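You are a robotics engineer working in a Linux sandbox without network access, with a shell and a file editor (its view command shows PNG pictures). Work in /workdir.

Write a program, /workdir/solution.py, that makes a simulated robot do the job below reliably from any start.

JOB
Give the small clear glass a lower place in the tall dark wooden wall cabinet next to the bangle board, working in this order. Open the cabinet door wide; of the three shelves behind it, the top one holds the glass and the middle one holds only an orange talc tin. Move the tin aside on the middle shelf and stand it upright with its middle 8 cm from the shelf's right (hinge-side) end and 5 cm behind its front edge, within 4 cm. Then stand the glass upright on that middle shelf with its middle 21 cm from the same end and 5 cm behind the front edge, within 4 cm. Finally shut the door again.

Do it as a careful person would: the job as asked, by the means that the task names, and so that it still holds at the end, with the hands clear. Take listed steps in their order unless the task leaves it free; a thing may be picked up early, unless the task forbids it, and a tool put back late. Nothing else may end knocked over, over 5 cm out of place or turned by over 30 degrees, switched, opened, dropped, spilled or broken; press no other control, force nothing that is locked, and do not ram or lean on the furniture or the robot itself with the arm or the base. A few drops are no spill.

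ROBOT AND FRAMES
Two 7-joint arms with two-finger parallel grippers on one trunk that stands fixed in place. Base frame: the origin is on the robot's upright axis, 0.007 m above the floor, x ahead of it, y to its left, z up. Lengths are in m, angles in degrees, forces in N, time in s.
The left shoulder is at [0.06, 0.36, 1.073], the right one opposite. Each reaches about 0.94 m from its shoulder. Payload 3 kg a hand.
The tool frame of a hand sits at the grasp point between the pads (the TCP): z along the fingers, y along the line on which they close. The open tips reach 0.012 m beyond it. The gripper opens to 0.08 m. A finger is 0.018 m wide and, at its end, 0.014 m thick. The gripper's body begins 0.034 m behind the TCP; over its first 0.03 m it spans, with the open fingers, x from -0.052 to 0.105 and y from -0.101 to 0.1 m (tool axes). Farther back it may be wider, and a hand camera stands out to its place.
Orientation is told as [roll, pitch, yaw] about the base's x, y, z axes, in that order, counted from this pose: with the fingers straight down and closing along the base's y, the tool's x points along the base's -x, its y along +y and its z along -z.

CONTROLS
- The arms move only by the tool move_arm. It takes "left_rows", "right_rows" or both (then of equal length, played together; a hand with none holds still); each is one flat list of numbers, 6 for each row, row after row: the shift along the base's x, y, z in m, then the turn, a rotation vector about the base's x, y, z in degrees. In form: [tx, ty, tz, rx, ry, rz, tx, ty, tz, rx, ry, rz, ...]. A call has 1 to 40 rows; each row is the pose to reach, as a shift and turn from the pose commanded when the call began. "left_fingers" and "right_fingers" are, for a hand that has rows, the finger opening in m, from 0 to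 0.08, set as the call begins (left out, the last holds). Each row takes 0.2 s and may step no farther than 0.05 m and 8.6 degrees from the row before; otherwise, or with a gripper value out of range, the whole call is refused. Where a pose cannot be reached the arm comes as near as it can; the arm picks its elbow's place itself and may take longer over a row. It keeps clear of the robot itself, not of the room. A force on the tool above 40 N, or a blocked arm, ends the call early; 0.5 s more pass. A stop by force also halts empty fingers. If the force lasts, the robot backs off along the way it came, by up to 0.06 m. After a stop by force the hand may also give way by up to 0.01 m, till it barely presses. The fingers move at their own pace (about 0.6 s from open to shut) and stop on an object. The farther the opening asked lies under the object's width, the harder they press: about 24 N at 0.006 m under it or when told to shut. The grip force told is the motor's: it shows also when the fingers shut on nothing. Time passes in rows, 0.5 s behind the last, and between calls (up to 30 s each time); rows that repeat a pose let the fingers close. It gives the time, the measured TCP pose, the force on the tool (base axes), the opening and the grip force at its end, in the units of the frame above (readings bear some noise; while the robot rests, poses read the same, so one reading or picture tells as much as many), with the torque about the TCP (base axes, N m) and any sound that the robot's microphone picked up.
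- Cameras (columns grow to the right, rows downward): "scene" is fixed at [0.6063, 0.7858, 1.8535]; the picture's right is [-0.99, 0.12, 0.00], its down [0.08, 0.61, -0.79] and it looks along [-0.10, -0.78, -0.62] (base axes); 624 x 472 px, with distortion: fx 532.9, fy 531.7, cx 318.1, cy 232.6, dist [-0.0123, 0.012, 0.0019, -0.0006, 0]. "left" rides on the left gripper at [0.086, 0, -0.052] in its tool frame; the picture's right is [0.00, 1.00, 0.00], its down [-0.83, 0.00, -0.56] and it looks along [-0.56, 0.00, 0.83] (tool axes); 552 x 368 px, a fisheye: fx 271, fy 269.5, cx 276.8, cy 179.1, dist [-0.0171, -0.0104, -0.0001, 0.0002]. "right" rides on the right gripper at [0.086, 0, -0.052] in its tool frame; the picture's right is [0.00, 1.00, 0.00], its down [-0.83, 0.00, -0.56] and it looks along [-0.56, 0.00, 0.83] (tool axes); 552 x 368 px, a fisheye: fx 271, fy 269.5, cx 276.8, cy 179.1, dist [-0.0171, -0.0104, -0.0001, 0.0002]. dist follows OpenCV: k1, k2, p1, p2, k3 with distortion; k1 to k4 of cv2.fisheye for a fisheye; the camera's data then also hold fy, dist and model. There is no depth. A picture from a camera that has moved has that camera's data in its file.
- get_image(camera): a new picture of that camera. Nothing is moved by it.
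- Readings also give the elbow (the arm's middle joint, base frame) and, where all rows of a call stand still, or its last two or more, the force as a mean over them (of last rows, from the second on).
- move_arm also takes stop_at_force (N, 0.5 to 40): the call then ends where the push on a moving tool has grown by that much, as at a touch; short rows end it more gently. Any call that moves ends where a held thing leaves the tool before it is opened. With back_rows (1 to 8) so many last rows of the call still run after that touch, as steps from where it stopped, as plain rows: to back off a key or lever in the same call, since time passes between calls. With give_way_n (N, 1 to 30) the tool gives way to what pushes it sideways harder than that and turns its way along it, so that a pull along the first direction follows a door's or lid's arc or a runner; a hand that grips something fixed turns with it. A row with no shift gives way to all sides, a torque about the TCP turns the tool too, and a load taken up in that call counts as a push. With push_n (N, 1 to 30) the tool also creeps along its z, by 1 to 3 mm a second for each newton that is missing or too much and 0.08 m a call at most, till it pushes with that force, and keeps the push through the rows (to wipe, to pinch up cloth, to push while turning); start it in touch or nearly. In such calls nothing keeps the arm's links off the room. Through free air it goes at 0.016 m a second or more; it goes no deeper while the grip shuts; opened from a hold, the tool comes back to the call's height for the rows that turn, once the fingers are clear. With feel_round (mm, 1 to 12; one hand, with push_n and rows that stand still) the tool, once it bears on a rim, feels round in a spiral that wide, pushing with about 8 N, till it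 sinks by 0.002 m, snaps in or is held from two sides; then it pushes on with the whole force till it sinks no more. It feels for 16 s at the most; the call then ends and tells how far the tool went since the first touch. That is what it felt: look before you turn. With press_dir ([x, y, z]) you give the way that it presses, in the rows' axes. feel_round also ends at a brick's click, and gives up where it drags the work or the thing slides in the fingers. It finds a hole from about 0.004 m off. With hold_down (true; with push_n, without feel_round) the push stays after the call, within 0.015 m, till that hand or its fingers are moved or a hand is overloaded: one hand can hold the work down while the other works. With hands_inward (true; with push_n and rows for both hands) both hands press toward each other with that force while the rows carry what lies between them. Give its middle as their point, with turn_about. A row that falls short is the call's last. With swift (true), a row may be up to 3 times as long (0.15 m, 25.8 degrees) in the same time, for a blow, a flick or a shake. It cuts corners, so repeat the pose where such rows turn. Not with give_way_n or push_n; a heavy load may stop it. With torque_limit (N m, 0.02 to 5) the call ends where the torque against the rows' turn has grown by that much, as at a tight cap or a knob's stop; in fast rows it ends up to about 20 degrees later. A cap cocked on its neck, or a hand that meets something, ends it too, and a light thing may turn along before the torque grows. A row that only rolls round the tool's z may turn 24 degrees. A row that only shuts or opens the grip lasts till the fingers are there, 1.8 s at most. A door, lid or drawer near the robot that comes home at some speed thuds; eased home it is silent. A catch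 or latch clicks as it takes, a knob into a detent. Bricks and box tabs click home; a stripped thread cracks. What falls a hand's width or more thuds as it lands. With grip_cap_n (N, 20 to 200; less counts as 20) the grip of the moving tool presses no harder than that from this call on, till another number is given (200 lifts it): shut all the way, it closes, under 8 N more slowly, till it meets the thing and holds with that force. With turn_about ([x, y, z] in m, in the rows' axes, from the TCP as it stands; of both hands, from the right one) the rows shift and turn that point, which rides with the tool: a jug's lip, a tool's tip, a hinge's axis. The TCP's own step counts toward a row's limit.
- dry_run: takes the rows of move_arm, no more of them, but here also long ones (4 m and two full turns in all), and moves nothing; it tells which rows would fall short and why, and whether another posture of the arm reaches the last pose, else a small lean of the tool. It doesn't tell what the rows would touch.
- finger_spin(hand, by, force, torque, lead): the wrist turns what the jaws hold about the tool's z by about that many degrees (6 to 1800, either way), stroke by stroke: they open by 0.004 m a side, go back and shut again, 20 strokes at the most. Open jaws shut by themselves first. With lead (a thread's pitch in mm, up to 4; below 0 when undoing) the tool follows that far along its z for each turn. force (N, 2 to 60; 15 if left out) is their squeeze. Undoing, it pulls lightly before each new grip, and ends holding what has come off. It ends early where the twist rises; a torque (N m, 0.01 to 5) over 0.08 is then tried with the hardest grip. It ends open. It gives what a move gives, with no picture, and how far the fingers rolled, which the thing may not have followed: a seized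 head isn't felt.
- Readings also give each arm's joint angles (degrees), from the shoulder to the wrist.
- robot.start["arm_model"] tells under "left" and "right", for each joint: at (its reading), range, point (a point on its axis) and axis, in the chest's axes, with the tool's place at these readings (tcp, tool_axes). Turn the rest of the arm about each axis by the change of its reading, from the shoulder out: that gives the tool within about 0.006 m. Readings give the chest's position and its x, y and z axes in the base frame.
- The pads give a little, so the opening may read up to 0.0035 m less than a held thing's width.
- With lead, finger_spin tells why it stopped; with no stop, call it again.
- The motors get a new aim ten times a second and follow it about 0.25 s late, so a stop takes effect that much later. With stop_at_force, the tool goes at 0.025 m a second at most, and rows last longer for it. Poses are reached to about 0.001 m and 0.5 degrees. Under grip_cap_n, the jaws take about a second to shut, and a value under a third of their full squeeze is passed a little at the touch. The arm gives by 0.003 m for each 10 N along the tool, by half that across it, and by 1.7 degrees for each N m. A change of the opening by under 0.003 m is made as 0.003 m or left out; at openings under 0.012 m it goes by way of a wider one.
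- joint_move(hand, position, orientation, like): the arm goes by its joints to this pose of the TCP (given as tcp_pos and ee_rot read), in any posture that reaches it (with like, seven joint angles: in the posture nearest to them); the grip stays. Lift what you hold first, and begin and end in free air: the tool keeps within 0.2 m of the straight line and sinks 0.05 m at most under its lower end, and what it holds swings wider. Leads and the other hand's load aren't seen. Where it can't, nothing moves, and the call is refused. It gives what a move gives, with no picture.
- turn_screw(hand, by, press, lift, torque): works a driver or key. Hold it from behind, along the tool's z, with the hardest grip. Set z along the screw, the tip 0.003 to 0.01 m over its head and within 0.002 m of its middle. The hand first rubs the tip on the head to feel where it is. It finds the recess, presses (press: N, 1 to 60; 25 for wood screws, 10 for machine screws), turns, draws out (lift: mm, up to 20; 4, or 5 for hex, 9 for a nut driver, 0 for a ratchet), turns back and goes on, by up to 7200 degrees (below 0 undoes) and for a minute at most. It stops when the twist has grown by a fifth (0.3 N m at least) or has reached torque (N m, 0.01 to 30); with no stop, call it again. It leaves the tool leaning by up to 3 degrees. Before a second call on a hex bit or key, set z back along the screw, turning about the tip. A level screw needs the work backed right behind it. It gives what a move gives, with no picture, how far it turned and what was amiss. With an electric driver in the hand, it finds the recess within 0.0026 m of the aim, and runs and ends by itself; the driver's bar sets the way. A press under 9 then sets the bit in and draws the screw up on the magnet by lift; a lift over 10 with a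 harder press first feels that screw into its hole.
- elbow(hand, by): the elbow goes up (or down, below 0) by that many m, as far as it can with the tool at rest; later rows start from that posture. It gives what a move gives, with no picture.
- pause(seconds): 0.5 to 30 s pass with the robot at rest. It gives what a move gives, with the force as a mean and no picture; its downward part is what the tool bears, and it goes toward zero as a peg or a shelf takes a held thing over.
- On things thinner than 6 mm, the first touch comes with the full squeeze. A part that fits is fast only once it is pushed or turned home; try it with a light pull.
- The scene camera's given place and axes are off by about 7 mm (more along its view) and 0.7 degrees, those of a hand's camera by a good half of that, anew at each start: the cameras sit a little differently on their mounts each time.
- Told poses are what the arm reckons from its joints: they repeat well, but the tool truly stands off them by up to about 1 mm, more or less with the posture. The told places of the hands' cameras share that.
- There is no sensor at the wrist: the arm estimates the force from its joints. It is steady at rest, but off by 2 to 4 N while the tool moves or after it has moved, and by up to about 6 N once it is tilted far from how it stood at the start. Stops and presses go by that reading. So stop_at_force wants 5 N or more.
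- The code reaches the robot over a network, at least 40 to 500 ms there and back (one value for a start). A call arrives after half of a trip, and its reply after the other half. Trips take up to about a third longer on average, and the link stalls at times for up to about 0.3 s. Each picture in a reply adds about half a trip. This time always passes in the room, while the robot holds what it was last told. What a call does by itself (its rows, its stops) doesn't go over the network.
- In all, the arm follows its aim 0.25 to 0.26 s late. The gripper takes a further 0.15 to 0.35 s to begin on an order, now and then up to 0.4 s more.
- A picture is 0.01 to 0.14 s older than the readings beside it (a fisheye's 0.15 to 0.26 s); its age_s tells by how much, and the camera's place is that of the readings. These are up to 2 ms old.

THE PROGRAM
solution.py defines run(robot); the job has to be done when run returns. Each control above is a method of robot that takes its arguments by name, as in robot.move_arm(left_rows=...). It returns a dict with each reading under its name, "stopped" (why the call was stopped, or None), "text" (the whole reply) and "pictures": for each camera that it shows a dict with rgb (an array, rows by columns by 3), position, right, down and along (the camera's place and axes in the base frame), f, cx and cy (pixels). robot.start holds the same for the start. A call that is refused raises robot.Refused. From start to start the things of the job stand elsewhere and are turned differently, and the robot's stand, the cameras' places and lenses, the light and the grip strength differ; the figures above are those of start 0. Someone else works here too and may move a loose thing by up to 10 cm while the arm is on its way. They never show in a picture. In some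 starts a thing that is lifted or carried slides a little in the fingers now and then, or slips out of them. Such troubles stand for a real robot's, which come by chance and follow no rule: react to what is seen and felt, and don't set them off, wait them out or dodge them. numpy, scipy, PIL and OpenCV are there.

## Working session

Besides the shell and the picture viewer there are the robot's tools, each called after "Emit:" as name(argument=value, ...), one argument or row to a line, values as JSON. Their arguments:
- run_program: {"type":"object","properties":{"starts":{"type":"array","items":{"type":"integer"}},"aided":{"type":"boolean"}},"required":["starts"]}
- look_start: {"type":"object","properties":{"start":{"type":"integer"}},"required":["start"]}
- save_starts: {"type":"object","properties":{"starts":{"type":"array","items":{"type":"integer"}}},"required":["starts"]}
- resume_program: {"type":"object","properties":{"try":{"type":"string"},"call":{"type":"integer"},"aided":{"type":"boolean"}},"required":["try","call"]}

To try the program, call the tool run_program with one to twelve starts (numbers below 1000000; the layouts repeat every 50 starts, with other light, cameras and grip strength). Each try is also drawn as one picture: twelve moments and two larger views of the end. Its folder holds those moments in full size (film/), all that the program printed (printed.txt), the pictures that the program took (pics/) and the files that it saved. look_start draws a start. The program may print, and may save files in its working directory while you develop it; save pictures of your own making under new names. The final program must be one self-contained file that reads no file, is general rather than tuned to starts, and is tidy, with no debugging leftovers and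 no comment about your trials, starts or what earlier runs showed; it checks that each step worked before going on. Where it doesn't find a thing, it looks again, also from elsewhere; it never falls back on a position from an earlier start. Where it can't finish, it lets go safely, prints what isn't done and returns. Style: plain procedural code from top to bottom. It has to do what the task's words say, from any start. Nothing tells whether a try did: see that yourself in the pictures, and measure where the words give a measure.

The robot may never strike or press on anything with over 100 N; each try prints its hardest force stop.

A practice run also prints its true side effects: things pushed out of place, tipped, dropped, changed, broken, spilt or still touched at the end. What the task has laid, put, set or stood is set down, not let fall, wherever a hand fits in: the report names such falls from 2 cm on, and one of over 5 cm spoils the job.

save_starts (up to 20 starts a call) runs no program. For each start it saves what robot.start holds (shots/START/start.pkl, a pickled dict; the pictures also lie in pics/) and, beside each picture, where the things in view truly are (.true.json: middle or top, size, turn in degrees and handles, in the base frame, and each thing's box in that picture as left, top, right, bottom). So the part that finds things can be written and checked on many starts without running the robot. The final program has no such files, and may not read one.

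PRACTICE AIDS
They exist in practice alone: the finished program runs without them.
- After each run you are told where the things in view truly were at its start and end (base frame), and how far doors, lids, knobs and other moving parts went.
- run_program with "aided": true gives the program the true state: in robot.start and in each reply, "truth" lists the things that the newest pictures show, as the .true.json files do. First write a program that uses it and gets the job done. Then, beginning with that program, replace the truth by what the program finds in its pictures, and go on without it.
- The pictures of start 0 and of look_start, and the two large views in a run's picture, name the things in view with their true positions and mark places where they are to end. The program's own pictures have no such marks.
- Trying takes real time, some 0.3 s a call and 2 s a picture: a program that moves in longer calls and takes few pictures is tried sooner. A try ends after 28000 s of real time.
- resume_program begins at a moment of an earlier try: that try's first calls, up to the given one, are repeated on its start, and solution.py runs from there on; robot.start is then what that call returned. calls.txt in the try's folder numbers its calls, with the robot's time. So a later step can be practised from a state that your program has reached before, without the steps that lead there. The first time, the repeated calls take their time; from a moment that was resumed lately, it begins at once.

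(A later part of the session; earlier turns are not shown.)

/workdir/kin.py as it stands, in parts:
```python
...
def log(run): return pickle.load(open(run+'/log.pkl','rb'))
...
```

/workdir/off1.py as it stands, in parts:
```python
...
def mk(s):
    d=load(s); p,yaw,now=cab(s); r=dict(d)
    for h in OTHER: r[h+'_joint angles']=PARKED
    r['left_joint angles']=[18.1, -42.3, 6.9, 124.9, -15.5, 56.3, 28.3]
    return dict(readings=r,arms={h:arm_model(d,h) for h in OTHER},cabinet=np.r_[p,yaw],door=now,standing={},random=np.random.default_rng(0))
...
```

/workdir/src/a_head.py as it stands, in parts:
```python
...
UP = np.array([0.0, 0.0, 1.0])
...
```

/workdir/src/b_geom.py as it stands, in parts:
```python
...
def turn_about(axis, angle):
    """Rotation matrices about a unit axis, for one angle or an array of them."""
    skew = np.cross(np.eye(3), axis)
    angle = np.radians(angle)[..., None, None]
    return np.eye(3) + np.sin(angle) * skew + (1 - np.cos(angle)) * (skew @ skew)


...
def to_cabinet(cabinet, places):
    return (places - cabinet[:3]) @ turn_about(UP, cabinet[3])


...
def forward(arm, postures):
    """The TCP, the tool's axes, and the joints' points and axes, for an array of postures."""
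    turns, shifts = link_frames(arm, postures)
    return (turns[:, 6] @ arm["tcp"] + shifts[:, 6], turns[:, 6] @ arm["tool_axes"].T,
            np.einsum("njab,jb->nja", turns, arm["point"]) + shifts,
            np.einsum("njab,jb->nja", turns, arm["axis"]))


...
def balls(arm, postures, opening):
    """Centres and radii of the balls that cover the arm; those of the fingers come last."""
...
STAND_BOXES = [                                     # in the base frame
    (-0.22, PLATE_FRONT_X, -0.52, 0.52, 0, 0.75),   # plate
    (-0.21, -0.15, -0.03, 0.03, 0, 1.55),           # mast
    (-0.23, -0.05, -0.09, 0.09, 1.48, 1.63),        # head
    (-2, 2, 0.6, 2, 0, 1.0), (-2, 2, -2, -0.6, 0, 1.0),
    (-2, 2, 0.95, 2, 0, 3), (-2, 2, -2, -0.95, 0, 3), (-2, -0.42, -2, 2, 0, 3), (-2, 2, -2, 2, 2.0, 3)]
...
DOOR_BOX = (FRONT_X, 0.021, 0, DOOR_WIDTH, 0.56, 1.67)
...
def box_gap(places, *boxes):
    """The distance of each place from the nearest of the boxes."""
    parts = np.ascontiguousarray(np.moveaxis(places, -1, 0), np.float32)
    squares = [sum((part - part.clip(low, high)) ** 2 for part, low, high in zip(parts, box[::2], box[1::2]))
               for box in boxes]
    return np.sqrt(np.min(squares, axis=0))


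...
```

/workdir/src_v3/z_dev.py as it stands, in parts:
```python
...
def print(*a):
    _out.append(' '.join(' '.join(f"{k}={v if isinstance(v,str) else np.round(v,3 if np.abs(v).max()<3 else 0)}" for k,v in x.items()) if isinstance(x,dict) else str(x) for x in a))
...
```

```bash
cd /workdir && for r in 035_start26 036_start31 037_start13 038_start24 039_start7; do echo == $r; grep -E '^(!(carry|draw|unseen|REF)|replay)|stopped|reach' runs/$r/dev.txt | sed -E 's/(out|down)( [xy])?=\S+ //g; s/the force on the tool changed by as much as was asked.*/ASKED/' | cut -c1-270; done
```

```text
== 035_start26
!carry glass [0.149 0.145 1.32 ] pitch=14.0 take=17.0 slant=-16.0 put=6.0 hand=left posture=[-112.   -9.  137.   91.  -71.   45.  -93.] slack=-0.6 merit=-3.0
!draw [0.149 0.145 1.32 ] lane=-18.0 lane y=0.121 bend=0.239 take=-9.0 early=0.67 put=-20.0 x=0.064 y=0.136 away=-11.0 aside=-0.042 pitch=33.0 ahead=0.009 hand=left posture=[ -69.   29.  113.   99.  -62.   45. -136.] slack=0.505 merit=8.0
replay 0.5048974420958766
!carry glass [0.071 0.136 1.32 ] pitch=15.0 take=-0.026 slant=-6.0 put=-3.0 hand=left posture=[ -68.   33.  116.  110. -103.   57.  -96.] slack=1.009 merit=19.0
replay 0.895684297164704
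   81 move l 396.4 [0.7633, 0.1685, 0.9924] [ -46   56   71  113 -155   51  -67] F [-2.2, -3.8, -0.9] w 0.0533 27.4 [95.5] ["stopped in row 11 (left hand): ASKED
   82 move l 397.7 [0.7626, 0.1673, 0.9922] [ -46   56   71  113 -155   52  -66] F [-1.6, -3.6, -1.5] w 0.0533 27.9 [95.5] ["stopped in row 3 (left hand): ASKED
replay 1.745270857810974
   120 move r 462.2 [0.6484, 0.3321, 1.1063] [-97 -82  93  50  69  34  15] F [-5.2, -2.8, -1.4] w 0.012 39.9 [-0.0] ['heard: click', "stopped in row 16 (right hand): ASKED
== 036_start31
!carry glass [0.145 0.165 1.32 ] pitch=13.0 take=6.0 slant=-0.254 put=-37.0 hand=left posture=[ -16.   38.   80.   80. -112.   69.  -97.] slack=-2.0 merit=-37.0
!draw [0.145 0.165 1.32 ] lane=-7.0 lane y=0.126 bend=0.2 take=20.0 early=0.953 put=-10.0 x=0.066 y=0.136 away=-28.0 aside=0.006 pitch=5.0 ahead=0.002 hand=left posture=[ -30.   16.   79.   95. -107.   45.  -84.] slack=-1.5 merit=-19.0
replay 2.097300684452057
!draw [0.145 0.165 1.32 ] lane=-18.0 lane y=0.121 bend=0.403 take=4.0 early=0.043 put=-20.0 x=0.061 y=0.138 away=-19.0 aside=-0.049 pitch=24.0 ahead=0.009 hand=right posture=[ -79.  -64.   67.   92.   42.   46. -159.] slack=0.909 merit=12.0
replay -0.02332114219665532
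!carry glass [0.145 0.165 1.32 ] pitch=15.0 take=8.0 slant=-0.473 put=-41.0 hand=left posture=[  60.   20.  -29.   78.  -64.   41. -100.] slack=-2.0 merit=-36.0
!draw [0.145 0.165 1.32 ] lane=-7.0 lane y=0.125 bend=0.2 take=19.0 early=0.04 put=1.929 x=0.063 y=0.135 away=-13.0 aside=-0.003 pitch=3.0 ahead=0.004 hand=left posture=[ 108.   48.  -96.  102.    6.   -0. -138.] slack=-1.5 merit=-19.0
!draw [0.145 0.165 1.32 ] lane=-16.0 lane y=0.121 bend=0.422 take=0.03 early=0.383 put=-19.0 x=0.062 y=0.135 away=-24.0 aside=-0.054 pitch=25.0 ahead=0.006 hand=right posture=[ -75.  -56.   71.   94.   32.   41. -156.] slack=0.851 merit=11.0
replay 0.8509291853663662
   106 move r 489.5 [0.8035, -0.0778, 1.3759] [-108  -48   97   69   30   35 -160] F [-1.3, -0.3, -0.2] w 0.0045 20.4 [107.6] ['stops so far: 1, the hardest at 40 N', 'stopped in row 4 (right hand): the force on the tool passed its limit at 40 N (the readings are from a
!carry glass [0.063 0.134 1.32 ] pitch=18.0 take=-4.0 slant=-0.068 put=4.0 hand=left posture=[  79.    5.  -42.   96.  -67.   33. -102.] slack=1.638 merit=20.0
replay 1.6383979647065163
   179 move l 591.5 [0.7688, 0.034, 0.9866] [  58   41  -39   93 -105   20  -39] F [1.3, 0.0, 2.5] w 0.0532 24.9 [107.6] ['stops so far: 1, the hardest at 40 N', "stopped in row 11 (left hand): ASKED
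   180 move l 592.8 [0.7687, 0.0341, 0.9866] [  58   41  -39   93 -105   20  -39] F [1.4, 0.4, 2.4] w 0.0532 25.5 [107.6] ['stops so far: 1, the hardest at 40 N', "stopped in row 4 (left hand): ASKED
replay 2.0473600128283045
   221 move r 666.1 [0.6583, 0.2021, 1.0977] [-93 -57 125  73 126  -2 -80] F [-2.1, -3.6, 0.0] w 0.0118 43.7 [-0.0] ['heard: click', 'stops so far: 1, the hardest at 40 N', "stopped in row 17 (right hand): ASKED
== 037_start13
!carry glass [0.115 0.08  1.32 ] pitch=17.0 take=-24.0 slant=0.227 put=1.32 hand=left posture=[ -15.   44.   79.   76.  -95.   32. -125.] slack=-2.0 merit=-36.0
!draw [0.115 0.08  1.32 ] lane=-9.0 lane y=0.125 bend=0.206 take=-28.0 early=0.427 put=7.0 x=0.06 y=0.135 away=-8.0 aside=0.0 pitch=3.0 ahead=0.009 hand=left posture=[ -24.   29.   82.   90. -118.   42.  -88.] slack=-2.0 merit=-33.0
replay 2.1670382547378537
!draw [0.115 0.08  1.32 ] lane=-7.0 lane y=0.124 bend=0.211 take=-20.0 early=0.24 put=-0.66 x=0.068 y=0.136 away=-24.0 aside=0.007 pitch=14.0 ahead=0.005 hand=right posture=[ 117.   43. -111.  112.   -6.   16. -133.] slack=0.612 merit=10.0
replay 0.612230190350845
   70 move r 433.4 [0.7902, -0.1577, 1.3628] [  80   44  -87   86   -8   24 -126] F [0.3, 1.0, -1.3] w 0.0544 18.1 [107.6] ["stopped in row 2 (right hand): ASKED
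   71 move r 434.5 [0.7885, -0.1561, 1.3623] [  81   44  -87   87   -8   23 -126] F [0.6, 1.5, -1.9] w 0.0544 18.1 [107.6] ["stopped in row 1 (right hand): ASKED
   72 move r 435.6 [0.7858, -0.1541, 1.3621] [  82   43  -88   88   -9   22 -126] F [0.0, -0.2, -1.1] w 0.0544 17.8 [107.6] ["stopped in row 2 (right hand): ASKED
!carry glass [0.068 0.136 1.32 ] pitch=16.0 take=0.691 slant=-5.0 put=4.0 hand=left posture=[  80.   12.  -46.   89.  -63.   28. -102.] slack=1.205 merit=19.0
replay 1.2055048929757601
   154 move l 545.6 [0.7809, -0.0328, 0.9875] [  58   49  -40   81 -111   15  -33] F [2.2, -2.5, 1.5] w 0.0537 31.1 [107.6] ["stopped in row 12 (left hand): ASKED
   155 move l 546.9 [0.781, -0.0328, 0.9875] [  59   49  -40   81 -110   15  -34] F [2.2, -2.4, 1.5] w 0.0537 31.9 [107.6] ["stopped in row 3 (left hand): ASKED
replay 1.6934922487785116
   198 move r 623.5 [0.6954, 0.1495, 1.102] [-87 -69  99  83  64  34   4] F [-1.5, -1.1, -2.9] w 0.0119 30.5 [-0.0] ['heard: click', "stopped in row 17 (right hand): ASKED
== 038_start24
!carry glass [0.076 0.045 1.32 ] pitch=8.0 take=-49.0 slant=-1.07 put=-0.877 hand=left posture=[ -35.   50.   91.   93.  -90.    9. -139.] slack=-1.235 merit=-12.0
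!draw [0.076 0.045 1.32 ] lane=-12.0 lane y=0.12 bend=0.708 take=-18.0 early=0.003 put=15.0 x=0.06 y=0.135 away=-12.0 aside=0.057 pitch=31.0 ahead=0.006 hand=left posture=[  33.    1.    7.   91.  -37.   37. -135.] slack=0.503 merit=7.0
replay 0.5029712468385696
!carry glass [0.062 0.136 1.32 ] pitch=15.0 take=-0.732 slant=-5.0 put=5.0 hand=left posture=[-90.   4. 134. 102. -80.  40. -94.] slack=1.081 merit=19.0
replay 1.0814857959747315
   93 move l 474.1 [0.7298, 0.0196, 0.9926] [-108  -42  128   99 -114   18  -24] F [0.0, -1.7, 4.5] w 0.053 26.2 [95.2] ["stopped in row 10 (left hand): ASKED
   94 move l 475.7 [0.7299, 0.0196, 0.9927] [-108  -43  128   99 -114   18  -24] F [0.0, -0.7, 3.2] w 0.053 26.9 [95.2] ["stopped in row 4 (left hand): ASKED
replay 1.4439357642960715
   133 move r 552.5 [0.6283, 0.1944, 1.1063] [-77 -71  96  89  74  32  -4] F [-2.1, -1.3, 2.2] w 0.012 39.6 [-0.0] ['heard: click', "stopped in row 15 (right hand): ASKED
== 039_start7
!carry glass [0.071 0.055 1.32 ] pitch=15.0 take=-48.0 slant=4.0 put=8.0 hand=left posture=[ -42.   71.  110.   98.  -90.   33. -157.] slack=-0.28 merit=0.099
!draw [0.071 0.055 1.32 ] lane=-13.0 lane y=0.121 bend=0.467 take=-13.0 early=0.051 put=15.0 x=0.061 y=0.13 away=-17.0 aside=0.054 pitch=30.0 ahead=0.009 hand=left posture=[  11.   -2.   19.   97.  -29.   29. -146.] slack=0.52 merit=7.0
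replay 0.5194904488665668
!carry glass [0.067 0.129 1.32 ] pitch=15.0 take=-1.544 slant=-0.276 put=-1.717 hand=left posture=[ -55.   28.  107.  104. -101.   53.  -96.] slack=0.875 merit=19.0
replay 0.8752024650573731
   89 move l 392.9 [0.7732, 0.1095, 0.9918] [ -33   52   64  107 -151   50  -63] F [2.0, 1.1, 1.7] w 0.0535 27.2 [95.4] ["stopped in row 11 (left hand): ASKED
   90 move l 394.2 [0.7731, 0.1093, 0.9917] [ -33   52   64  107 -151   50  -63] F [2.0, 0.5, 1.7] w 0.0535 27.4 [95.4] ["stopped in row 3 (left hand): ASKED
replay 2.0052063576877117
   129 move r 461.4 [0.6664, 0.2806, 1.1063] [-94 -75 100  60  63  36  12] F [-2.9, 1.4, 0.2] w 0.0119 38.9 [-0.0] ['heard: click', "stopped in row 17 (right hand): ASKED
```

```bash
cd /workdir && sed -E "s/\('c tin'[^)]*\),? ?//g" runs/036_start31/dev.txt | awk '/^ +88 /,/^ +118 /' | cut -c1-190; cat > g2.py <<'E'
import sys,kin,numpy as np
from off1 import *
for run,s,calls in (('036_start31',31,(103,106,107)),('029_start13',13,(122,181,237)),('037_start13',13,(70,71,72))):
  L=kin.log('runs/'+run); job=mk(s); c=job['cabinet']; job['door']=107.6; arm=job['arms']['right']
  for i in calls:
    n,k,r=L[i]; q=np.array(r['right_joint angles'])
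    if i==106: print(r['text'])
    tcp,A,pt,ax=(x[0] for x in forward(arm,q[None])); J=np.hstack([np.cross(ax,tcp-pt),ax]); 
    cs,rad=balls(arm,q[None],r['right_grip_width']); ins=to_cabinet(c,cs)[0]; od=ins@turn_about(UP,107.6)
    g=box_gap(od,DOOR_BOX)-rad; gs=box_gap(cs[0],*STAND_BOXES)-rad
    print(run,i,q,'sv',np.linalg.svd(J)[1][-2:],'tcp',to_cabinet(c,tcp),'door links',np.argmin(g[:26]),round(g[:26].min(),3),'body',round(g[26:].min(),4),'stand',round(gs[2:].min(),3),'elbow',r['right_elbow'])
E
python g2.py
```

```text
   88 join r 460.3 [0.6212, -0.0616, 1.4753] [ -72  -52   65   89   24   45 -129] F [-0.2, -2.4, 0.4] w 0.0795 0.2 [107.6] 
   89 join r 461.6 [0.6543, -0.0475, 1.395] [ -74  -53   72   94   27   40 -153] F [-1.5, -1.2, 1.2] w 0.0795 0.0 [107.6] 
replay 0.8509291853663662
   91 picture 4 [('glass', [0.836, -0.019, 1.343], 0)]
see glass [0.161 0.172 1.32 ] 1.0 0.49 [15.3  7.  -0.2]
   92 move r 469.2 [0.7848, -0.0826, 1.3945] [-105  -50   91   68   28   42 -154] F [-1.9, -0.8, -0.4] w 0.0795 0.1 [107.6] 
   94 picture 5 [('glass', [0.836, -0.019, 1.343], 0)]
   95 move r 473.8 [0.8352, -0.0726, 1.3942] [-121  -46  110   56   36   36 -172] F [-0.6, -1.5, 0.3] w 0.0795 0.0 [107.6] 
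   97 picture 6 [('glass', [0.836, -0.019, 1.343], 0)]
   98 move r 476.4 [0.8349, -0.0731, 1.3762] [-118  -46  110   61   36   32 -172] F [-0.7, -1.0, 1.5] w 0.0795 0.0 [107.6] 
   100 picture 7 [('glass', [0.836, -0.019, 1.343], 0)]
   101 move r 481.2 [0.835, -0.0731, 1.3761] [-118  -46  110   61   36   33 -172] F [-0.9, -1.1, 1.4] w 0.0395 0.1 [107.6] 
   102 move r 483.6 [0.835, -0.073, 1.3761] [-118  -46  110   61   36   33 -172] F [-0.9, -0.9, 1.5] w 0.0196 0.1 [107.6] 
   103 move r 486.1 [0.8349, -0.073, 1.3761] [-118  -46  110   61   36   33 -172] F [-0.9, -1.0, 1.6] w 0.0045 20.9 [107.6] 
   105 picture 8 [('glass', [0.836, -0.048, 1.343], 1)]
   106 move r 489.5 [0.8035, -0.0778, 1.3759] [-108  -48   97   69   30   35 -160] F [-1.3, -0.3, -0.2] w 0.0045 20.4 [107.6] ['stops so far: 1, the hardest at 40 N', 'stopped in row 4 (righ
   107 move r 490.9 [0.7857, -0.0821, 1.3766] [-103  -50   91   72   27   39 -154] F [0.3, -0.9, 0.6] w 0.0045 20.3 [107.6] ['stops so far: 1, the hardest at 40 N']
   109 picture 9 [('glass', [0.793, -0.058, 1.344], 1)]
   110 move r 494.4 [0.7453, -0.0719, 1.3767] [ -93  -51   85   81   25   38 -152] F [-0.6, -1.1, 0.5] w 0.0045 20.6 [107.6] ['stops so far: 1, the hardest at 40 N']
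   112 picture 10 [('glass', [0.754, -0.048, 1.344], 1)]
   113 move r 496.4 [0.7452, -0.0755, 1.3769] [ -93  -51   85   81   25   39 -150] F [-0.6, -1.5, 0.2] w 0.0045 20.1 [107.6] ['stops so far: 1, the hardest at 40 N']
   115 picture 11 [('glass', [0.754, -0.052, 1.344], 1)]
   116 move r 499.5 [0.7453, -0.0753, 1.3769] [ -93  -51   85   81   25   39 -150] F [-0.6, -1.3, 0.3] w 0.0204 0.1 [107.6] ['stops so far: 1, the hardest at 40 N']
   117 move r 500.7 [0.7454, -0.076, 1.3952] [ -94  -50   85   77   24   41 -150] F [-1.4, -1.8, -0.4] w 0.0204 0.0 [107.6] ['stops so far: 1, the hardest at 40 N']
   119 picture 12 [('glass', [0.755, -0.051, 1.343], 0)]
   120 move r 505.5 [0.6625, -0.0402, 1.3952] [ -79  -56   74   87   22   48 -144] F [-0.5, -1.3, 0.4] w 0.0204 0.1 [107.6] ['stops so far: 1, the hardest at 40 N']
   122 picture 13 [('glass', [0.755, -0.051, 1.343], 0)]
   123 join r 508.8 [0.6271, 0.0153, 1.4566] [ -74  -54   72   84   17   42 -113] F [-0.8, -2.2, 0.8] w 0.0204 0.0 [107.6] ['stops so far: 1, the hardest at 40 N']
   124 join r 510.2 [0.5782, 0.0677, 1.5165] [-70 -54  69  80  16  38 -84] F [-1.3, -2.8, -1.5] w 0.0204 0.1 [107.6] ['stops so far: 1, the hardest at 40 N']
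   125 join r 511.7 [0.5188, 0.114, 1.5735] [-67 -55  66  77  16  32 -54] F [-0.7, -1.4, -0.5] w 0.0204 0.1 [107.6] ['stops so far: 1, the hardest at 40 N']
   126 join r 513.2 [0.4474, 0.1534, 1.6265] [-63 -56  62  74  17  29 -26] F [-0.7, -0.8, -0.5] w 0.0204 0.1 [107.6] ['stops so far: 1, the hardest at 40 N']
   127 join r 514.5 [0.4821, -0.0494, 1.7577] [-81 -55  47  69  20  28 -14] F [-0.5, -1.7, 0.2] w 0.0204 0.1 [107.6] ['stops so far: 1, the hardest at 40 N']
   128 join r 515.8 [0.4181, -0.1857, 1.8525] [-100  -55   31   64   26   30   -3] F [-2.1, -2.6, -0.1] w 0.0204 0.0 [107.6] ['stops so far: 1, the hardest at 40 N']
   129 join r 517.2 [0.3322, -0.2202, 1.907] [-118  -55   16   58   31   31    9] F [-1.7, 0.2, -1.2] w 0.0204 0.1 [107.6] ['stops so far: 1, the hardest at 40 N']
   130 join r 518.5 [0.2745, -0.2764, 1.9072] [-101  -52   16   64   30   36  -12] F [-1.7, 0.4, 0.3] w 0.0204 0.0 [107.6] ['stops so far: 1, the hardest at 40 N']
   131 join r 519.8 [0.2731, -0.3383, 1.8846] [-84 -48  17  70  29  40 -33] F [-1.9, 0.0, -0.3] w 0.0204 0.1 [107.6] ['stops so far: 1, the hardest at 40 N']
   132 join r 521.1 [0.3182, -0.3758, 1.8406] [-70 -44  17  75  32  45 -56] F [-3.7, -0.3, -0.5] w 0.0204 0.1 [107.6] ['stops so far: 1, the hardest at 40 N']
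   133 join r 522.4 [0.3882, -0.368, 1.7777] [-52 -40  18  81  30  48 -76] F [-1.7, -2.1, -1.5] w 0.0204 0.0 [107.6] ['stops so far: 1, the hardest at 40 N']
   134 join r 523.8 [0.3081, -0.4343, 1.755] [-35 -41   3  80  17  65 -50] F [-0.2, -1.7, -0.3] w 0.0204 0.1 [107.6] ['stops so far: 1, the hardest at 40 N']
   135 join r 525.3 [0.2384, -0.5222, 1.7016] [-25 -42 -10  77  10  83 -26] F [-1.7, -0.9, 1.0] w 0.0204 0.1 [107.6] ['stops so far: 1, the hardest at 40 N']
   136 join r 526.7 [0.1815, -0.6119, 1.6188] [-10 -42 -25  76   0 100   0] F [-1.4, -1.6, -0.4] w 0.0204 0.0 [107.6] ['stops so far: 1, the hardest at 40 N']
   137 join l 528.3 [0.3318, 0.5596, 1.5913] [  2 -43 -17  91 -13  81  -1] F [-0.8, 0.1, 2.0] w 0.0801 0.0 [107.6] ['stops so far: 1, the hardest at 40 N']
   138 join l 529.6 [0.4364, 0.4174, 1.5544] [ 14 -44  -8 107 -27  63  -2] F [0.7, 1.5, 1.6] w 0.0801 0.0 [107.6] ['stops so far: 1, the hardest at 40 N']
   139 join l 531.6 [0.4504, 0.2153, 1.4921] [ 27 -45   0 124 -41  44  -3] F [1.7, -0.2, 0.2] w 0.0801 0.0 [107.6] ['stops so far: 1, the hardest at 40 N']
   140 join l 532.8 [0.5156, 0.1954, 1.424] [ 40 -36 -10 124 -54  44 -10] F [1.4, 1.3, 0.9] w 0.0801 0.0 [107.6] ['stops so far: 1, the hardest at 40 N']
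   141 join l 533.9 [0.5625, 0.1595, 1.3451] [ 50 -28 -18 124 -64  43 -17] F [1.6, 0.1, 1.4] w 0.0801 0.1 [107.6] ['stops so far: 1, the hardest at 40 N']
   142 join l 535.0 [0.5899, 0.116, 1.2659] [ 62 -19 -28 125 -76  43 -24] F [1.1, 0.6, 2.6] w 0.0801 0.1 [107.6] ['stops so far: 1, the hardest at 40 N']
   143 join l 536.1 [0.6002, 0.0745, 1.1962] [ 73 -10 -37 125 -88  43 -31] F [1.4, 0.8, 1.5] w 0.0801 0.0 [107.6] ['stops so far: 1, the hardest at 40 N']
   144 join l 537.4 [0.5987, 0.0356, 1.1434] [  84   -2  -46  125 -100   44  -38] F [0.7, 1.3, 0.7] w 0.0801 0.1 [107.6] ['stops so far: 1, the hardest at 40 N']
   145 join l 539.3 [0.5884, -0.0014, 1.112] [  96    6  -56  125 -112   45  -45] F [0.4, 0.2, 1.2] w 0.0801 0.1 [107.6] ['stops so far: 1, the hardest at 40 N']
   147 picture 14 [('glass', [0.755, -0.051, 1.343], 0)]
see tin [0.082 0.089 0.95 ] 1.0 0.53 [-0.2  0.1  0.3]
   148 join l 542.2 [0.5942, -0.0399, 1.3068] [ 95  -3 -49 110 -99  50 -73] F [1.1, 0.1, 1.6] w 0.0801 0.1 [107.6] ['stops so far: 1, the hardest at 40 N']
   149 join l 544.4 [0.5849, -0.0038, 1.4782] [ 108  -13  -55   94  -88   56 -100] F [1.1, 0.8, 0.2] w 0.0801 0.1 [107.6] ['stops so far: 1, the hardest at 40 N']
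   151 picture 15 [('glass', [0.755, -0.051, 1.343], 0)]
see first can [0.073 0.246 1.32 ] 1.0 0.61 [-1.4 -0.6 -0.2]
see second can [0.071 0.32  1.32 ] 1.0 0.58 [-1.7 -1.2 -0.2]
see glass [0.063 0.134 1.32 ] 1.0 0.61 [-0.2 -0.8 -0.2]
!carry glass [0.063 0.134 1.32 ] pitch=18.0 take=-4.0 slant=-0.068 put=4.0 out=-4.0 down=-8.0 out x=-0.044 out y=0.0 down y=0.223 hand=left posture=[  79.    5.  -42.   96.  -67.   33. -102.
   152 move l 553.2 [0.5848, -0.0026, 1.4784] [ 107  -14  -55   94  -88   56 -100] F [1.0, 0.2, -0.3] w 0.0801 0.1 [107.6] ['stops so far: 1, the hardest at 40 N']
   153 join l 554.6 [0.601, -0.0319, 1.4311] [  90   -4  -46   95  -78   45 -100] F [1.6, -0.5, 1.2] w 0.0801 0.1 [107.6] ['stops so far: 1, the hardest at 40 N']
   154 join l 555.8 [0.6422, -0.0461, 1.3566] [  76    4  -39   96  -68   34 -101] F [1.6, 0.3, 1.7] w 0.0801 0.0 [107.6] ['stops so far: 1, the hardest at 40 N']
replay 1.6383979647065163
   156 picture 16 [('glass', [0.755, -0.051, 1.343], 0)]
see glass [0.064 0.134 1.32 ] 1.0 0.55 [ 0.3 -0.8 -0.2]
   157 move l 559.3 [0.6775, -0.0473, 1.3565] [  71   11  -39   90  -60   29 -106] F [0.2, 1.4, 1.1] w 0.0801 0.1 [107.6] ['stops so far: 1, the hardest at 40 N']
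   159 picture 17 [('glass', [0.755, -0.051, 1.343], 0)]
see glass [0.063 0.135 1.32 ] 1.0 0.44 [-0.2 -0.3 -0.2]
   160 move l 562.3 [0.7037, -0.0489, 1.3565] [  67   16  -38   85  -54   27 -110] F [0.0, 2.3, 1.2] w 0.0801 0.1 [107.6] ['stops so far: 1, the hardest at 40 N']
   162 picture 18 [('glass', [0.755, -0.051, 1.343], 0)]
see glass [0.063 0.135 1.32 ] 1.0 0.59 [-0.2 -0.3 -0.2]
   163 move l 566.2 [0.7523, -0.0507, 1.3565] [  58   25  -34   74  -43   26 -119] F [0.0, 1.1, 0.4] w 0.0801 0.0 [107.6] ['stops so far: 1, the hardest at 40 N']
   165 picture 19 [('glass', [0.755, -0.051, 1.343], 0)]
   166 move l 570.2 [0.752, -0.0509, 1.3565] [  58   25  -34   74  -43   26 -119] F [-0.3, 1.2, 0.5] w 0.0535 25.9 [107.6] ['stops so far: 1, the hardest at 40 N']
   167 move l 571.9 [0.752, -0.0513, 1.3739] [  56   25  -32   71  -41   27 -122] F [1.0, 1.5, 0.7] w 0.0535 25.5 [107.6] ['stops so far: 1, the hardest at 40 N']
   169 picture 20 [('glass', [0.755, -0.051, 1.361], 0)]
   170 move l 575.5 [0.6447, -0.0532, 1.3742] [  72    6  -34   92  -64   35 -105] F [2.5, -0.7, 0.6] w 0.0535 25.6 [107.6] ['stops so far: 1, the hardest at 40 N']
   172 picture 21 [('glass', [0.648, -0.053, 1.361], 0)]
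   173 move l 583.4 [0.6424, 0.0354, 1.0221] [  68   17  -39  118 -134   26  -24] F [0.7, 0.0, 0.2] w 0.0535 26.2 [107.6] ['stops so far: 1, the hardest at 40 N']
   175 picture 22 [('glass', [0.646, 0.035, 1.008], 0)]
   176 move l 587.3 [0.7679, 0.0339, 1.0044] [  58   39  -39   93 -103   20  -42] F [1.0, -0.3, 1.5] w 0.0532 25.4 [107.6] ['stops so far: 1, the hardest at 40 N']
   178 picture 23 [('glass', [0.773, 0.035, 0.991], 1)]
   179 move l 591.5 [0.7688, 0.034, 0.9866] [  58   41  -39   93 -105   20  -39] F [1.3, 0.0, 2.5] w 0.0532 24.9 [107.6] ['stops so far: 1, the hardest at 40 N', "stopped in row 11 (left han
   180 move l 592.8 [0.7687, 0.0341, 0.9866] [  58   41  -39   93 -105   20  -39] F [1.4, 0.4, 2.4] w 0.0532 25.5 [107.6] ['stops so far: 1, the hardest at 40 N', "stopped in row 4 (left han
   181 move l 594.6 [0.7687, 0.0341, 0.9866] [  58   41  -39   93 -105   20  -39] F [1.2, 0.1, 1.9] w 0.0801 0.1 [107.6] ['stops so far: 1, the hardest at 40 N']
   183 picture 24 [('glass', [0.773, 0.035, 0.973], 0)]
   184 move l 598.1 [0.6595, 0.0229, 1.005] [  71   24  -40  114 -109   32  -37] F [1.1, 0.7, 1.0] w 0.0801 0.0 [107.6] ['stops so far: 1, the hardest at 40 N']
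   186 picture 25 [('glass', [0.773, 0.035, 0.973], 0)]
   187 join l 600.5 [0.6256, 0.0072, 1.0581] [  76   15  -40  120 -112   39  -40] F [1.9, 0.6, 0.9] w 0.0801 0.0 [107.6] ['stops so far: 1, the hardest at 40 N']
   188 join l 601.6 [0.589, -0.0005, 1.1048] [  80    5  -38  126 -115   47  -43] F [1.3, 0.3, 0.5] w 0.0801 0.2 [107.6] ['stops so far: 1, the hardest at 40 N']
   190 picture 26 [('glass', [0.773, 0.035, 0.973], 0)]
see tin [0.083 0.088 0.95 ] 1.0 0.54 [ 0.4 -0.4  0.3]
   191 join l 604.0 [0.5843, -0.0047, 1.1108] [  80    4  -38  125 -112   48  -44] F [0.1, 0.0, 0.1] w 0.0801 0.0 [107.6] ['stops so far: 1, the hardest at 40 N']
   193 picture 27 [('glass', [0.773, 0.035, 0.973], 0)]
see glass [0.083 0.221 0.95 ] 1.0 0.38 [-0.3  0.6 -0.2]
swing from=107.0 to=0.0 flip=1.0 pitch=17.0 skew0=13.0 skew1=31.0 skew2=29.0 hand=right posture=[ -36.   -8.    7.  132.   34.  121. -152.] slack=2.05 merit=28.0
!swing from=107.0 to=0.0 flip=1.0 pitch=17.0 skew0=13.0 skew1=31.0 skew2=29.0 hand=right posture=[ -36.   -8.    7.  132.   34.  121. -152.] slack=2.05 merit=28.0
   194 join l 612.6 [0.6532, 0.0045, 1.2822] [  76    5  -37  107 -105   52  -35] F [0.4, -0.2, 1.9] w 0.0801 0.0 [107.6] ['stops so far: 1, the hardest at 40 N']
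   195 join l 614.0 [0.6767, 0.0494, 1.4531] [ 71   6 -36  89 -97  56 -25] F [1.0, 0.5, 1.5] w 0.0801 0.0 [107.6] ['stops so far: 1, the hardest at 40 N']
   196 join l 616.0 [0.656, 0.1201, 1.6086] [ 66   6 -35  71 -91  60 -15] F [1.2, -0.6, 3.3] w 0.0801 0.1 [107.6] ['stops so far: 1, the hardest at 40 N']
   197 join l 617.5 [0.5937, 0.2052, 1.7361] [ 62   6 -35  53 -83  64  -5] F [1.5, -1.0, 2.3] w 0.0801 0.1 [107.6] ['stops so far: 1, the hardest at 40 N']
   198 join l 618.8 [0.4991, 0.2909, 1.829] [ 57   7 -35  35 -75  68   5] F [-1.3, 0.0, 3.7] w 0.0801 0.1 [107.6] ['stops so far: 1, the hardest at 40 N']
   199 join l 620.1 [0.3813, 0.3682, 1.8826] [ 43   7 -21  16 -71  73  14] F [0.8, 1.2, 2.8] w 0.0801 0.2 [107.6] ['stops so far: 1, the hardest at 40 N']
   200 join l 621.3 [0.3905, 0.4747, 1.8435] [ 36  -4 -24  29 -58  78  13] F [0.9, -0.9, 1.4] w 0.0801 0.1 [107.6] ['stops so far: 1, the hardest at 40 N']
   201 join l 622.6 [0.3622, 0.5626, 1.7904] [ 24 -13 -24  40 -43  84   9] F [0.1, -0.5, 3.5] w 0.0801 0.2 [107.6] ['stops so far: 1, the hardest at 40 N']
   202 join l 623.9 [0.3102, 0.6167, 1.7303] [ 11 -23 -24  53 -28  88   6] F [0.0, -0.3, 2.6] w 0.0801 0.1 [107.6] ['stops so far: 1, the hardest at 40 N']
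   203 join l 625.1 [0.247, 0.6326, 1.6709] [  0 -32 -24  64 -13  94   3] F [-0.4, -1.1, 1.6] w 0.0801 0.1 [107.6] ['stops so far: 1, the hardest at 40 N']
   204 join l 627.0 [0.1823, 0.6126, 1.6193] [-10 -42 -25  75   0 100   0] F [1.1, 0.3, 1.6] w 0.0801 0.0 [107.6] ['stops so far: 1, the hardest at 40 N']
   205 move r 628.8 [0.1816, -0.6119, 1.619] [-10 -42 -25  76   0 100   0] F [-0.9, -2.0, 0.6] w 0.0364 0.1 [107.6] ['stops so far: 1, the hardest at 40 N']
   206 join r 630.4 [0.2816, -0.5736, 1.5396] [-15 -37 -19  85   6 103 -25] F [0.5, -1.8, 1.3] w 0.0364 0.0 [107.6] ['stops so far: 1, the hardest at 40 N']
   207 join r 632.6 [0.3502, -0.5388, 1.4447] [-18 -31 -15  94  11 107 -50] F [-0.6, -1.0, 0.0] w 0.0364 0.0 [107.6] ['stops so far: 1, the hardest at 40 N']
   208 join r 634.0 [0.3885, -0.503, 1.3447] [-24 -25  -9 103  18 111 -76] F [1.0, -2.2, 0.9] w 0.0364 0.0 [107.6] ['stops so far: 1, the hardest at 40 N']
   209 join r 635.4 [0.3986, -0.4646, 1.2504] [ -25  -19   -6  113   23  114 -101] F [-0.4, -2.2, 1.2] w 0.0364 0.0 [107.6] ['stops so far: 1, the hardest at 40 N']
   210 join r 636.8 [0.3872, -0.4246, 1.1718] [ -30  -13    0  122   28  118 -126] F [0.7, -3.2, 2.2] w 0.0364 0.0 [107.6] ['stops so far: 1, the hardest at 40 N']
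   211 join r 638.2 [0.3603, -0.3825, 1.1141] [ -33   -8    4  132   34  121 -151] F [0.8, -0.2, 2.0] w 0.0364 0.1 [107.6] ['stops so far: 1, the hardest at 40 N']
replay 2.0473600128283045
   212 move r 641.7 [0.3368, -0.3419, 1.0985] [ -31  -13    5  140   37  117 -151] F [-1.0, -1.3, 1.4] w 0.0364 0.1 [107.6] ['stops so far: 1, the hardest at 40 N']
   213 move r 643.5 [0.3381, -0.341, 1.0983] [ -31  -13    6  140   37  117 -151] F [3.7, 2.1, 1.7] w 0.0118 42.9 [107.6] ['stops so far: 1, the hardest at 40 N']
   214 move r 646.1 [0.3106, -0.244, 1.0984] [ -28  -31   12  157   56  111 -141] F [2.1, -2.7, 1.9] w 0.0118 43.1 [92.8] ['stops so far: 1, the hardest at 40 N']
   215 move r 648.7 [0.3089, -0.1418, 1.0985] [ -20  -46   23  167   82  100 -128] F [-4.9, -3.4, 2.4] w 0.0118 43.3 [77.7] ['stops so far: 1, the hardest at 40 N']
   216 move r 651.3 [0.3337, -0.0432, 1.0982] [ -11  -48   40  165  110   80 -118] F [-6.1, -0.3, 1.4] w 0.0118 42.9 [62.8] ['stops so far: 1, the hardest at 40 N']
   217 move r 653.9 [0.383, 0.046, 1.0982] [ -17  -40   60  151  129   59 -116] F [-2.5, -0.4, 2.2] w 0.0118 43.4 [47.8] ['stops so far: 1, the hardest at 40 N']
   218 move r 656.5 [0.4536, 0.1191, 1.0981] [ -39  -36   84  132  141   40 -116] F [-3.9, -0.6, 1.4] w 0.0118 42.9 [32.9] ['stops so far: 1, the hardest at 40 N']
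   219 move r 659.1 [0.5404, 0.1714, 1.0978] [ -63  -47  103  109  146   25 -105] F [-3.3, -0.2, 0.7] w 0.0118 43.5 [17.9] ['stops so far: 1, the hardest at 40 N']
   220 move r 661.8 [0.6393, 0.1997, 1.0977] [-86 -57 118  80 134   4 -85] F [-0.2, 1.1, 0.0] w 0.0118 42.6 [2.8] ['stops so far: 1, the hardest at 40 N']
   221 move r 666.1 [0.6583, 0.2021, 1.0977] [-93 -57 125  73 126  -2 -80] F [-2.1, -3.6, 0.0] w 0.0118 43.7 [-0.0] ['heard: click', 'stops so far: 1, the hardest at 40 N', "stopped in row 1
   222 move r 667.9 [0.658, 0.2021, 1.0985] [-94 -57 126  73 126  -2 -80] F [-1.8, -2.2, -0.9] w 0.0358 0.1 [-0.0] ['stops so far: 1, the hardest at 40 N']
   223 move r 669.3 [0.6172, 0.1783, 1.1133] [-80 -54 114  86 135   2 -85] F [-1.6, -0.9, 0.3] w 0.0358 0.0 [-0.0] ['stops so far: 1, the hardest at 40 N']
   224 join r 670.6 [0.5882, 0.201, 1.3176] [-72 -48  99  84 115  12 -76] F [-0.2, -2.1, 0.6] w 0.0358 0.0 [-0.0] ['stops so far: 1, the hardest at 40 N']
   225 join r 672.2 [0.5172, 0.1818, 1.4906] [-59 -37  87  84  84  15 -63] F [-1.5, -1.0, 1.7] w 0.0358 0.1 [-0.0] ['stops so far: 1, the hardest at 40 N']
!landed right [-62. -51.  75.  84. 100.  27. -63.] [-58.6 -36.8  86.8  83.6  84.4  14.6 -63. ]
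   226 join r 673.3 [0.4948, 0.1476, 1.5581] [-53 -37  75  83  73  24 -55] F [-0.1, -0.6, 1.6] w 0.0358 0.1 [-0.0] ['stops so far: 1, the hardest at 40 N']
   227 join r 674.5 [0.4682, 0.0991, 1.6162] [-46 -36  63  82  62  32 -48] F [-1.5, -0.6, 2.1] w 0.0358 0.1 [-0.0] ['stops so far: 1, the hardest at 40 N']
   228 join r 675.8 [0.4414, 0.0314, 1.6636] [-40 -37  50  81  53  41 -41] F [-1.1, -2.7, 0.8] w 0.0358 0.1 [-0.0] ['stops so far: 1, the hardest at 40 N']
   229 join r 677.1 [0.4131, -0.0526, 1.7] [-37 -39  37  80  48  53 -35] F [0.4, 0.0, 0.9] w 0.0358 0.0 [-0.0] ['stops so far: 1, the hardest at 40 N']
   230 join r 678.2 [0.3809, -0.1534, 1.7238] [-31 -40  25  79  37  62 -28] F [0.0, -1.5, -0.4] w 0.0358 0.1 [-0.0] ['stops so far: 1, the hardest at 40 N']
   231 join r 679.5 [0.343, -0.2667, 1.7294] [-26 -40  12  78  28  71 -21] F [-2.0, -0.9, -0.3] w 0.0358 0.0 [-0.0] ['stops so far: 1, the hardest at 40 N']
   232 join r 681.5 [0.298, -0.3859, 1.7147] [-22 -41   0  77  20  81 -14] F [-1.0, -0.5, -0.3] w 0.0358 0.1 [-0.0] ['stops so far: 1, the hardest at 40 N']
   233 join r 682.6 [0.2444, -0.5037, 1.6778] [-16 -42 -13  76  10  90  -7] F [-0.1, -1.2, 0.1] w 0.0358 0.1 [-0.0] ['stops so far: 1, the hardest at 40 N']
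   234 join r 683.8 [0.1814, -0.6114, 1.6194] [-10 -42 -25  75   0 100   0] F [-0.1, -2.2, -1.2] w 0.0358 0.1 [-0.0] ['stops so far: 1, the hardest at 40 N']
   235 join l 685.8 [0.3167, 0.5546, 1.6111] [  0 -33 -18  73  -9  99  13] F [1.9, 0.3, 2.5] w 0.0801 0.0 [-0.0] ['stops so far: 1, the hardest at 40 N']
   236 join l 686.9 [0.4279, 0.4546, 1.5904] [ 11 -23 -11  71 -18  98  26] F [0.3, -0.6, 2.7] w 0.0801 0.1 [-0.0] ['stops so far: 1, the hardest at 40 N']
   237 join l 688.0 [0.5049, 0.3216, 1.558] [ 19 -14  -2  69 -25  97  39] F [0.4, 0.0, 1.8] w 0.0801 0.1 [-0.0] ['stops so far: 1, the hardest at 40 N']
   238 join l 689.2 [0.5369, 0.1684, 1.5134] [ 24  -4  11  67 -34  96  52] F [-0.4, -0.8, 2.4] w 0.0801 0.0 [-0.0] ['stops so far: 1, the hardest at 40 N']
   239 join l 691.1 [0.5194, 0.0081, 1.4601] [ 33   6  21  65 -44  97  66] F [0.4, 0.8, 2.5] w 0.0801 0.0 [-0.0] ['stops so far: 1, the hardest at 40 N']
   241 picture 28 [('glass', [0.773, 0.035, 0.973], 0)]
   242 join l 694.4 [0.5141, 0.0261, 1.4684] [ 30  -3  19  75 -37  87  54] F [-1.0, -0.1, 1.7] w 0.0801 0.0 [-0.0] ['stops so far: 1, the hardest at 40 N']
   243 join l 695.9 [0.5168, 0.0614, 1.4702] [ 49 -11  -5  85 -32  78  42] F [-0.7, 0.2, 2.1] w 0.0801 0.0 [-0.0] ['stops so far: 1, the hardest at 40 N']
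   244 join l 697.0 [0.5276, 0.1086, 1.4602] [ 49 -19 -12  95 -23  67  29] F [-0.1, 0.0, -0.2] w 0.0801 0.1 [-0.0] ['stops so far: 1, the hardest at 40 N']
   246 picture 29 [('glass', [0.773, 0.035, 0.973], 0)]
!door -0.20000000000000018 0.93 0.16 true -0.0
!swung 0.0 true -0.0
Done: ok
036_start31 103 [-118.4  -45.7  109.6   60.9   35.7   32.6 -172.4] sv [0.281 0.08 ] tcp [0.141 0.111 1.383] door links 12 0.036 body 0.0341 stand 0.158 elbow [0.2451, -0.1811, 1.2741]
time: 489.5
left_tcp_pos: [0.1821, 0.6122, 1.6197]
left_ee_rot: [-22.5, -41.9, 44.7]
left_force: [-0.1, 0.1, 1.6]
left_torque: [0.18, 0.19, -0.1]
left_grip_width: 0.0801
left_grip_force: 0.1
left_joint angles: [-10.2, -41.8, -25.0, 74.9, 0.2, 100.1, 0.0]
left_elbow: [-0.099, 0.3669, 1.358]
right_tcp_pos: [0.8035, -0.0778, 1.3759]
right_ee_rot: [-0.2, 65.2, 171.1]
right_force: [-1.3, -0.3, -0.2]
right_torque: [-0.23, 0.07, 0.01]
right_grip_width: 0.0045
right_grip_force: 20.4
right_joint angles: [-107.5, -48.1, 97.3, 69.2, 30.1, 35.1, -160.0]
right_elbow: [0.211, -0.1539, 1.2761]
right joints allow a turn about the tool's z of: [290.0, -70.0]
chest position: [0.0001, 0.0002, 1.0729]
chest axes: [[1.0, 0.0, 0.0], [0.0, 1.0, 0.0], [0.0, 0.0, 1.0]]
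stops so far: 1, the hardest at 40 N
stopped in row 4 (right hand): the force on the tool passed its limit at 40 N (the readings are from after the stop); the commanded pose is now the measured one
036_start31 106 [-107.5  -48.1   97.3   69.2   30.1   35.1 -160. ] sv [0.304 0.095] tcp [0.109 0.107 1.383] door links 23 0.059 body 0.0057 stand 0.168 elbow [0.211, -0.1539, 1.2761]
036_start31 107 [-103.   -50.4   91.3   72.1   27.4   38.6 -153.6] sv [0.321 0.101] tcp [0.091 0.103 1.384] door links 23 0.067 body 0.0084 stand 0.168 elbow [0.1951, -0.14, 1.2731]
029_start13 122 [-101.9  -39.3   96.7   80.2   10.    32.2 -147.5] sv [0.302 0.103] tcp [0.097 0.109 1.385] door links 12 0.045 body 0.005 stand 0.168 elbow [0.183, -0.1741, 1.311]
029_start13 181 [-103.4  -46.3   89.5   74.2   27.4   41.4 -157.9] sv [0.314 0.102] tcp [0.093 0.11  1.402] door links 23 0.062 body 0.0053 stand 0.168 elbow [0.193, -0.157, 1.2919]
029_start13 237 [-103.2  -48.6   86.9   74.1   32.7   42.8 -160.8] sv [0.316 0.104] tcp [0.091 0.111 1.402] door links 23 0.062 body 0.005 stand 0.168 elbow [0.1939, -0.1509, 1.2851]
037_start13 70 [  80.1   44.   -87.2   86.4   -7.9   23.6 -126.4] sv [0.323 0.116] tcp [0.103 0.097 1.367] door links 20 0.056 body 0.0077 stand 0.168 elbow [0.18, -0.1552, 1.2979]
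037_start13 71 [  80.6   43.6  -87.3   87.    -8.2   23.  -126.5] sv [0.321 0.117] tcp [0.101 0.098 1.367] door links 20 0.055 body 0.0074 stand 0.168 elbow [0.1771, -0.1561, 1.2991]
037_start13 72 [  81.5   43.3  -87.7   88.    -8.6   21.9 -126.3] sv [0.318 0.118] tcp [0.098 0.1   1.367] door links 20 0.055 body 0.0082 stand 0.168 elbow [0.174, -0.1559, 1.3009]
```

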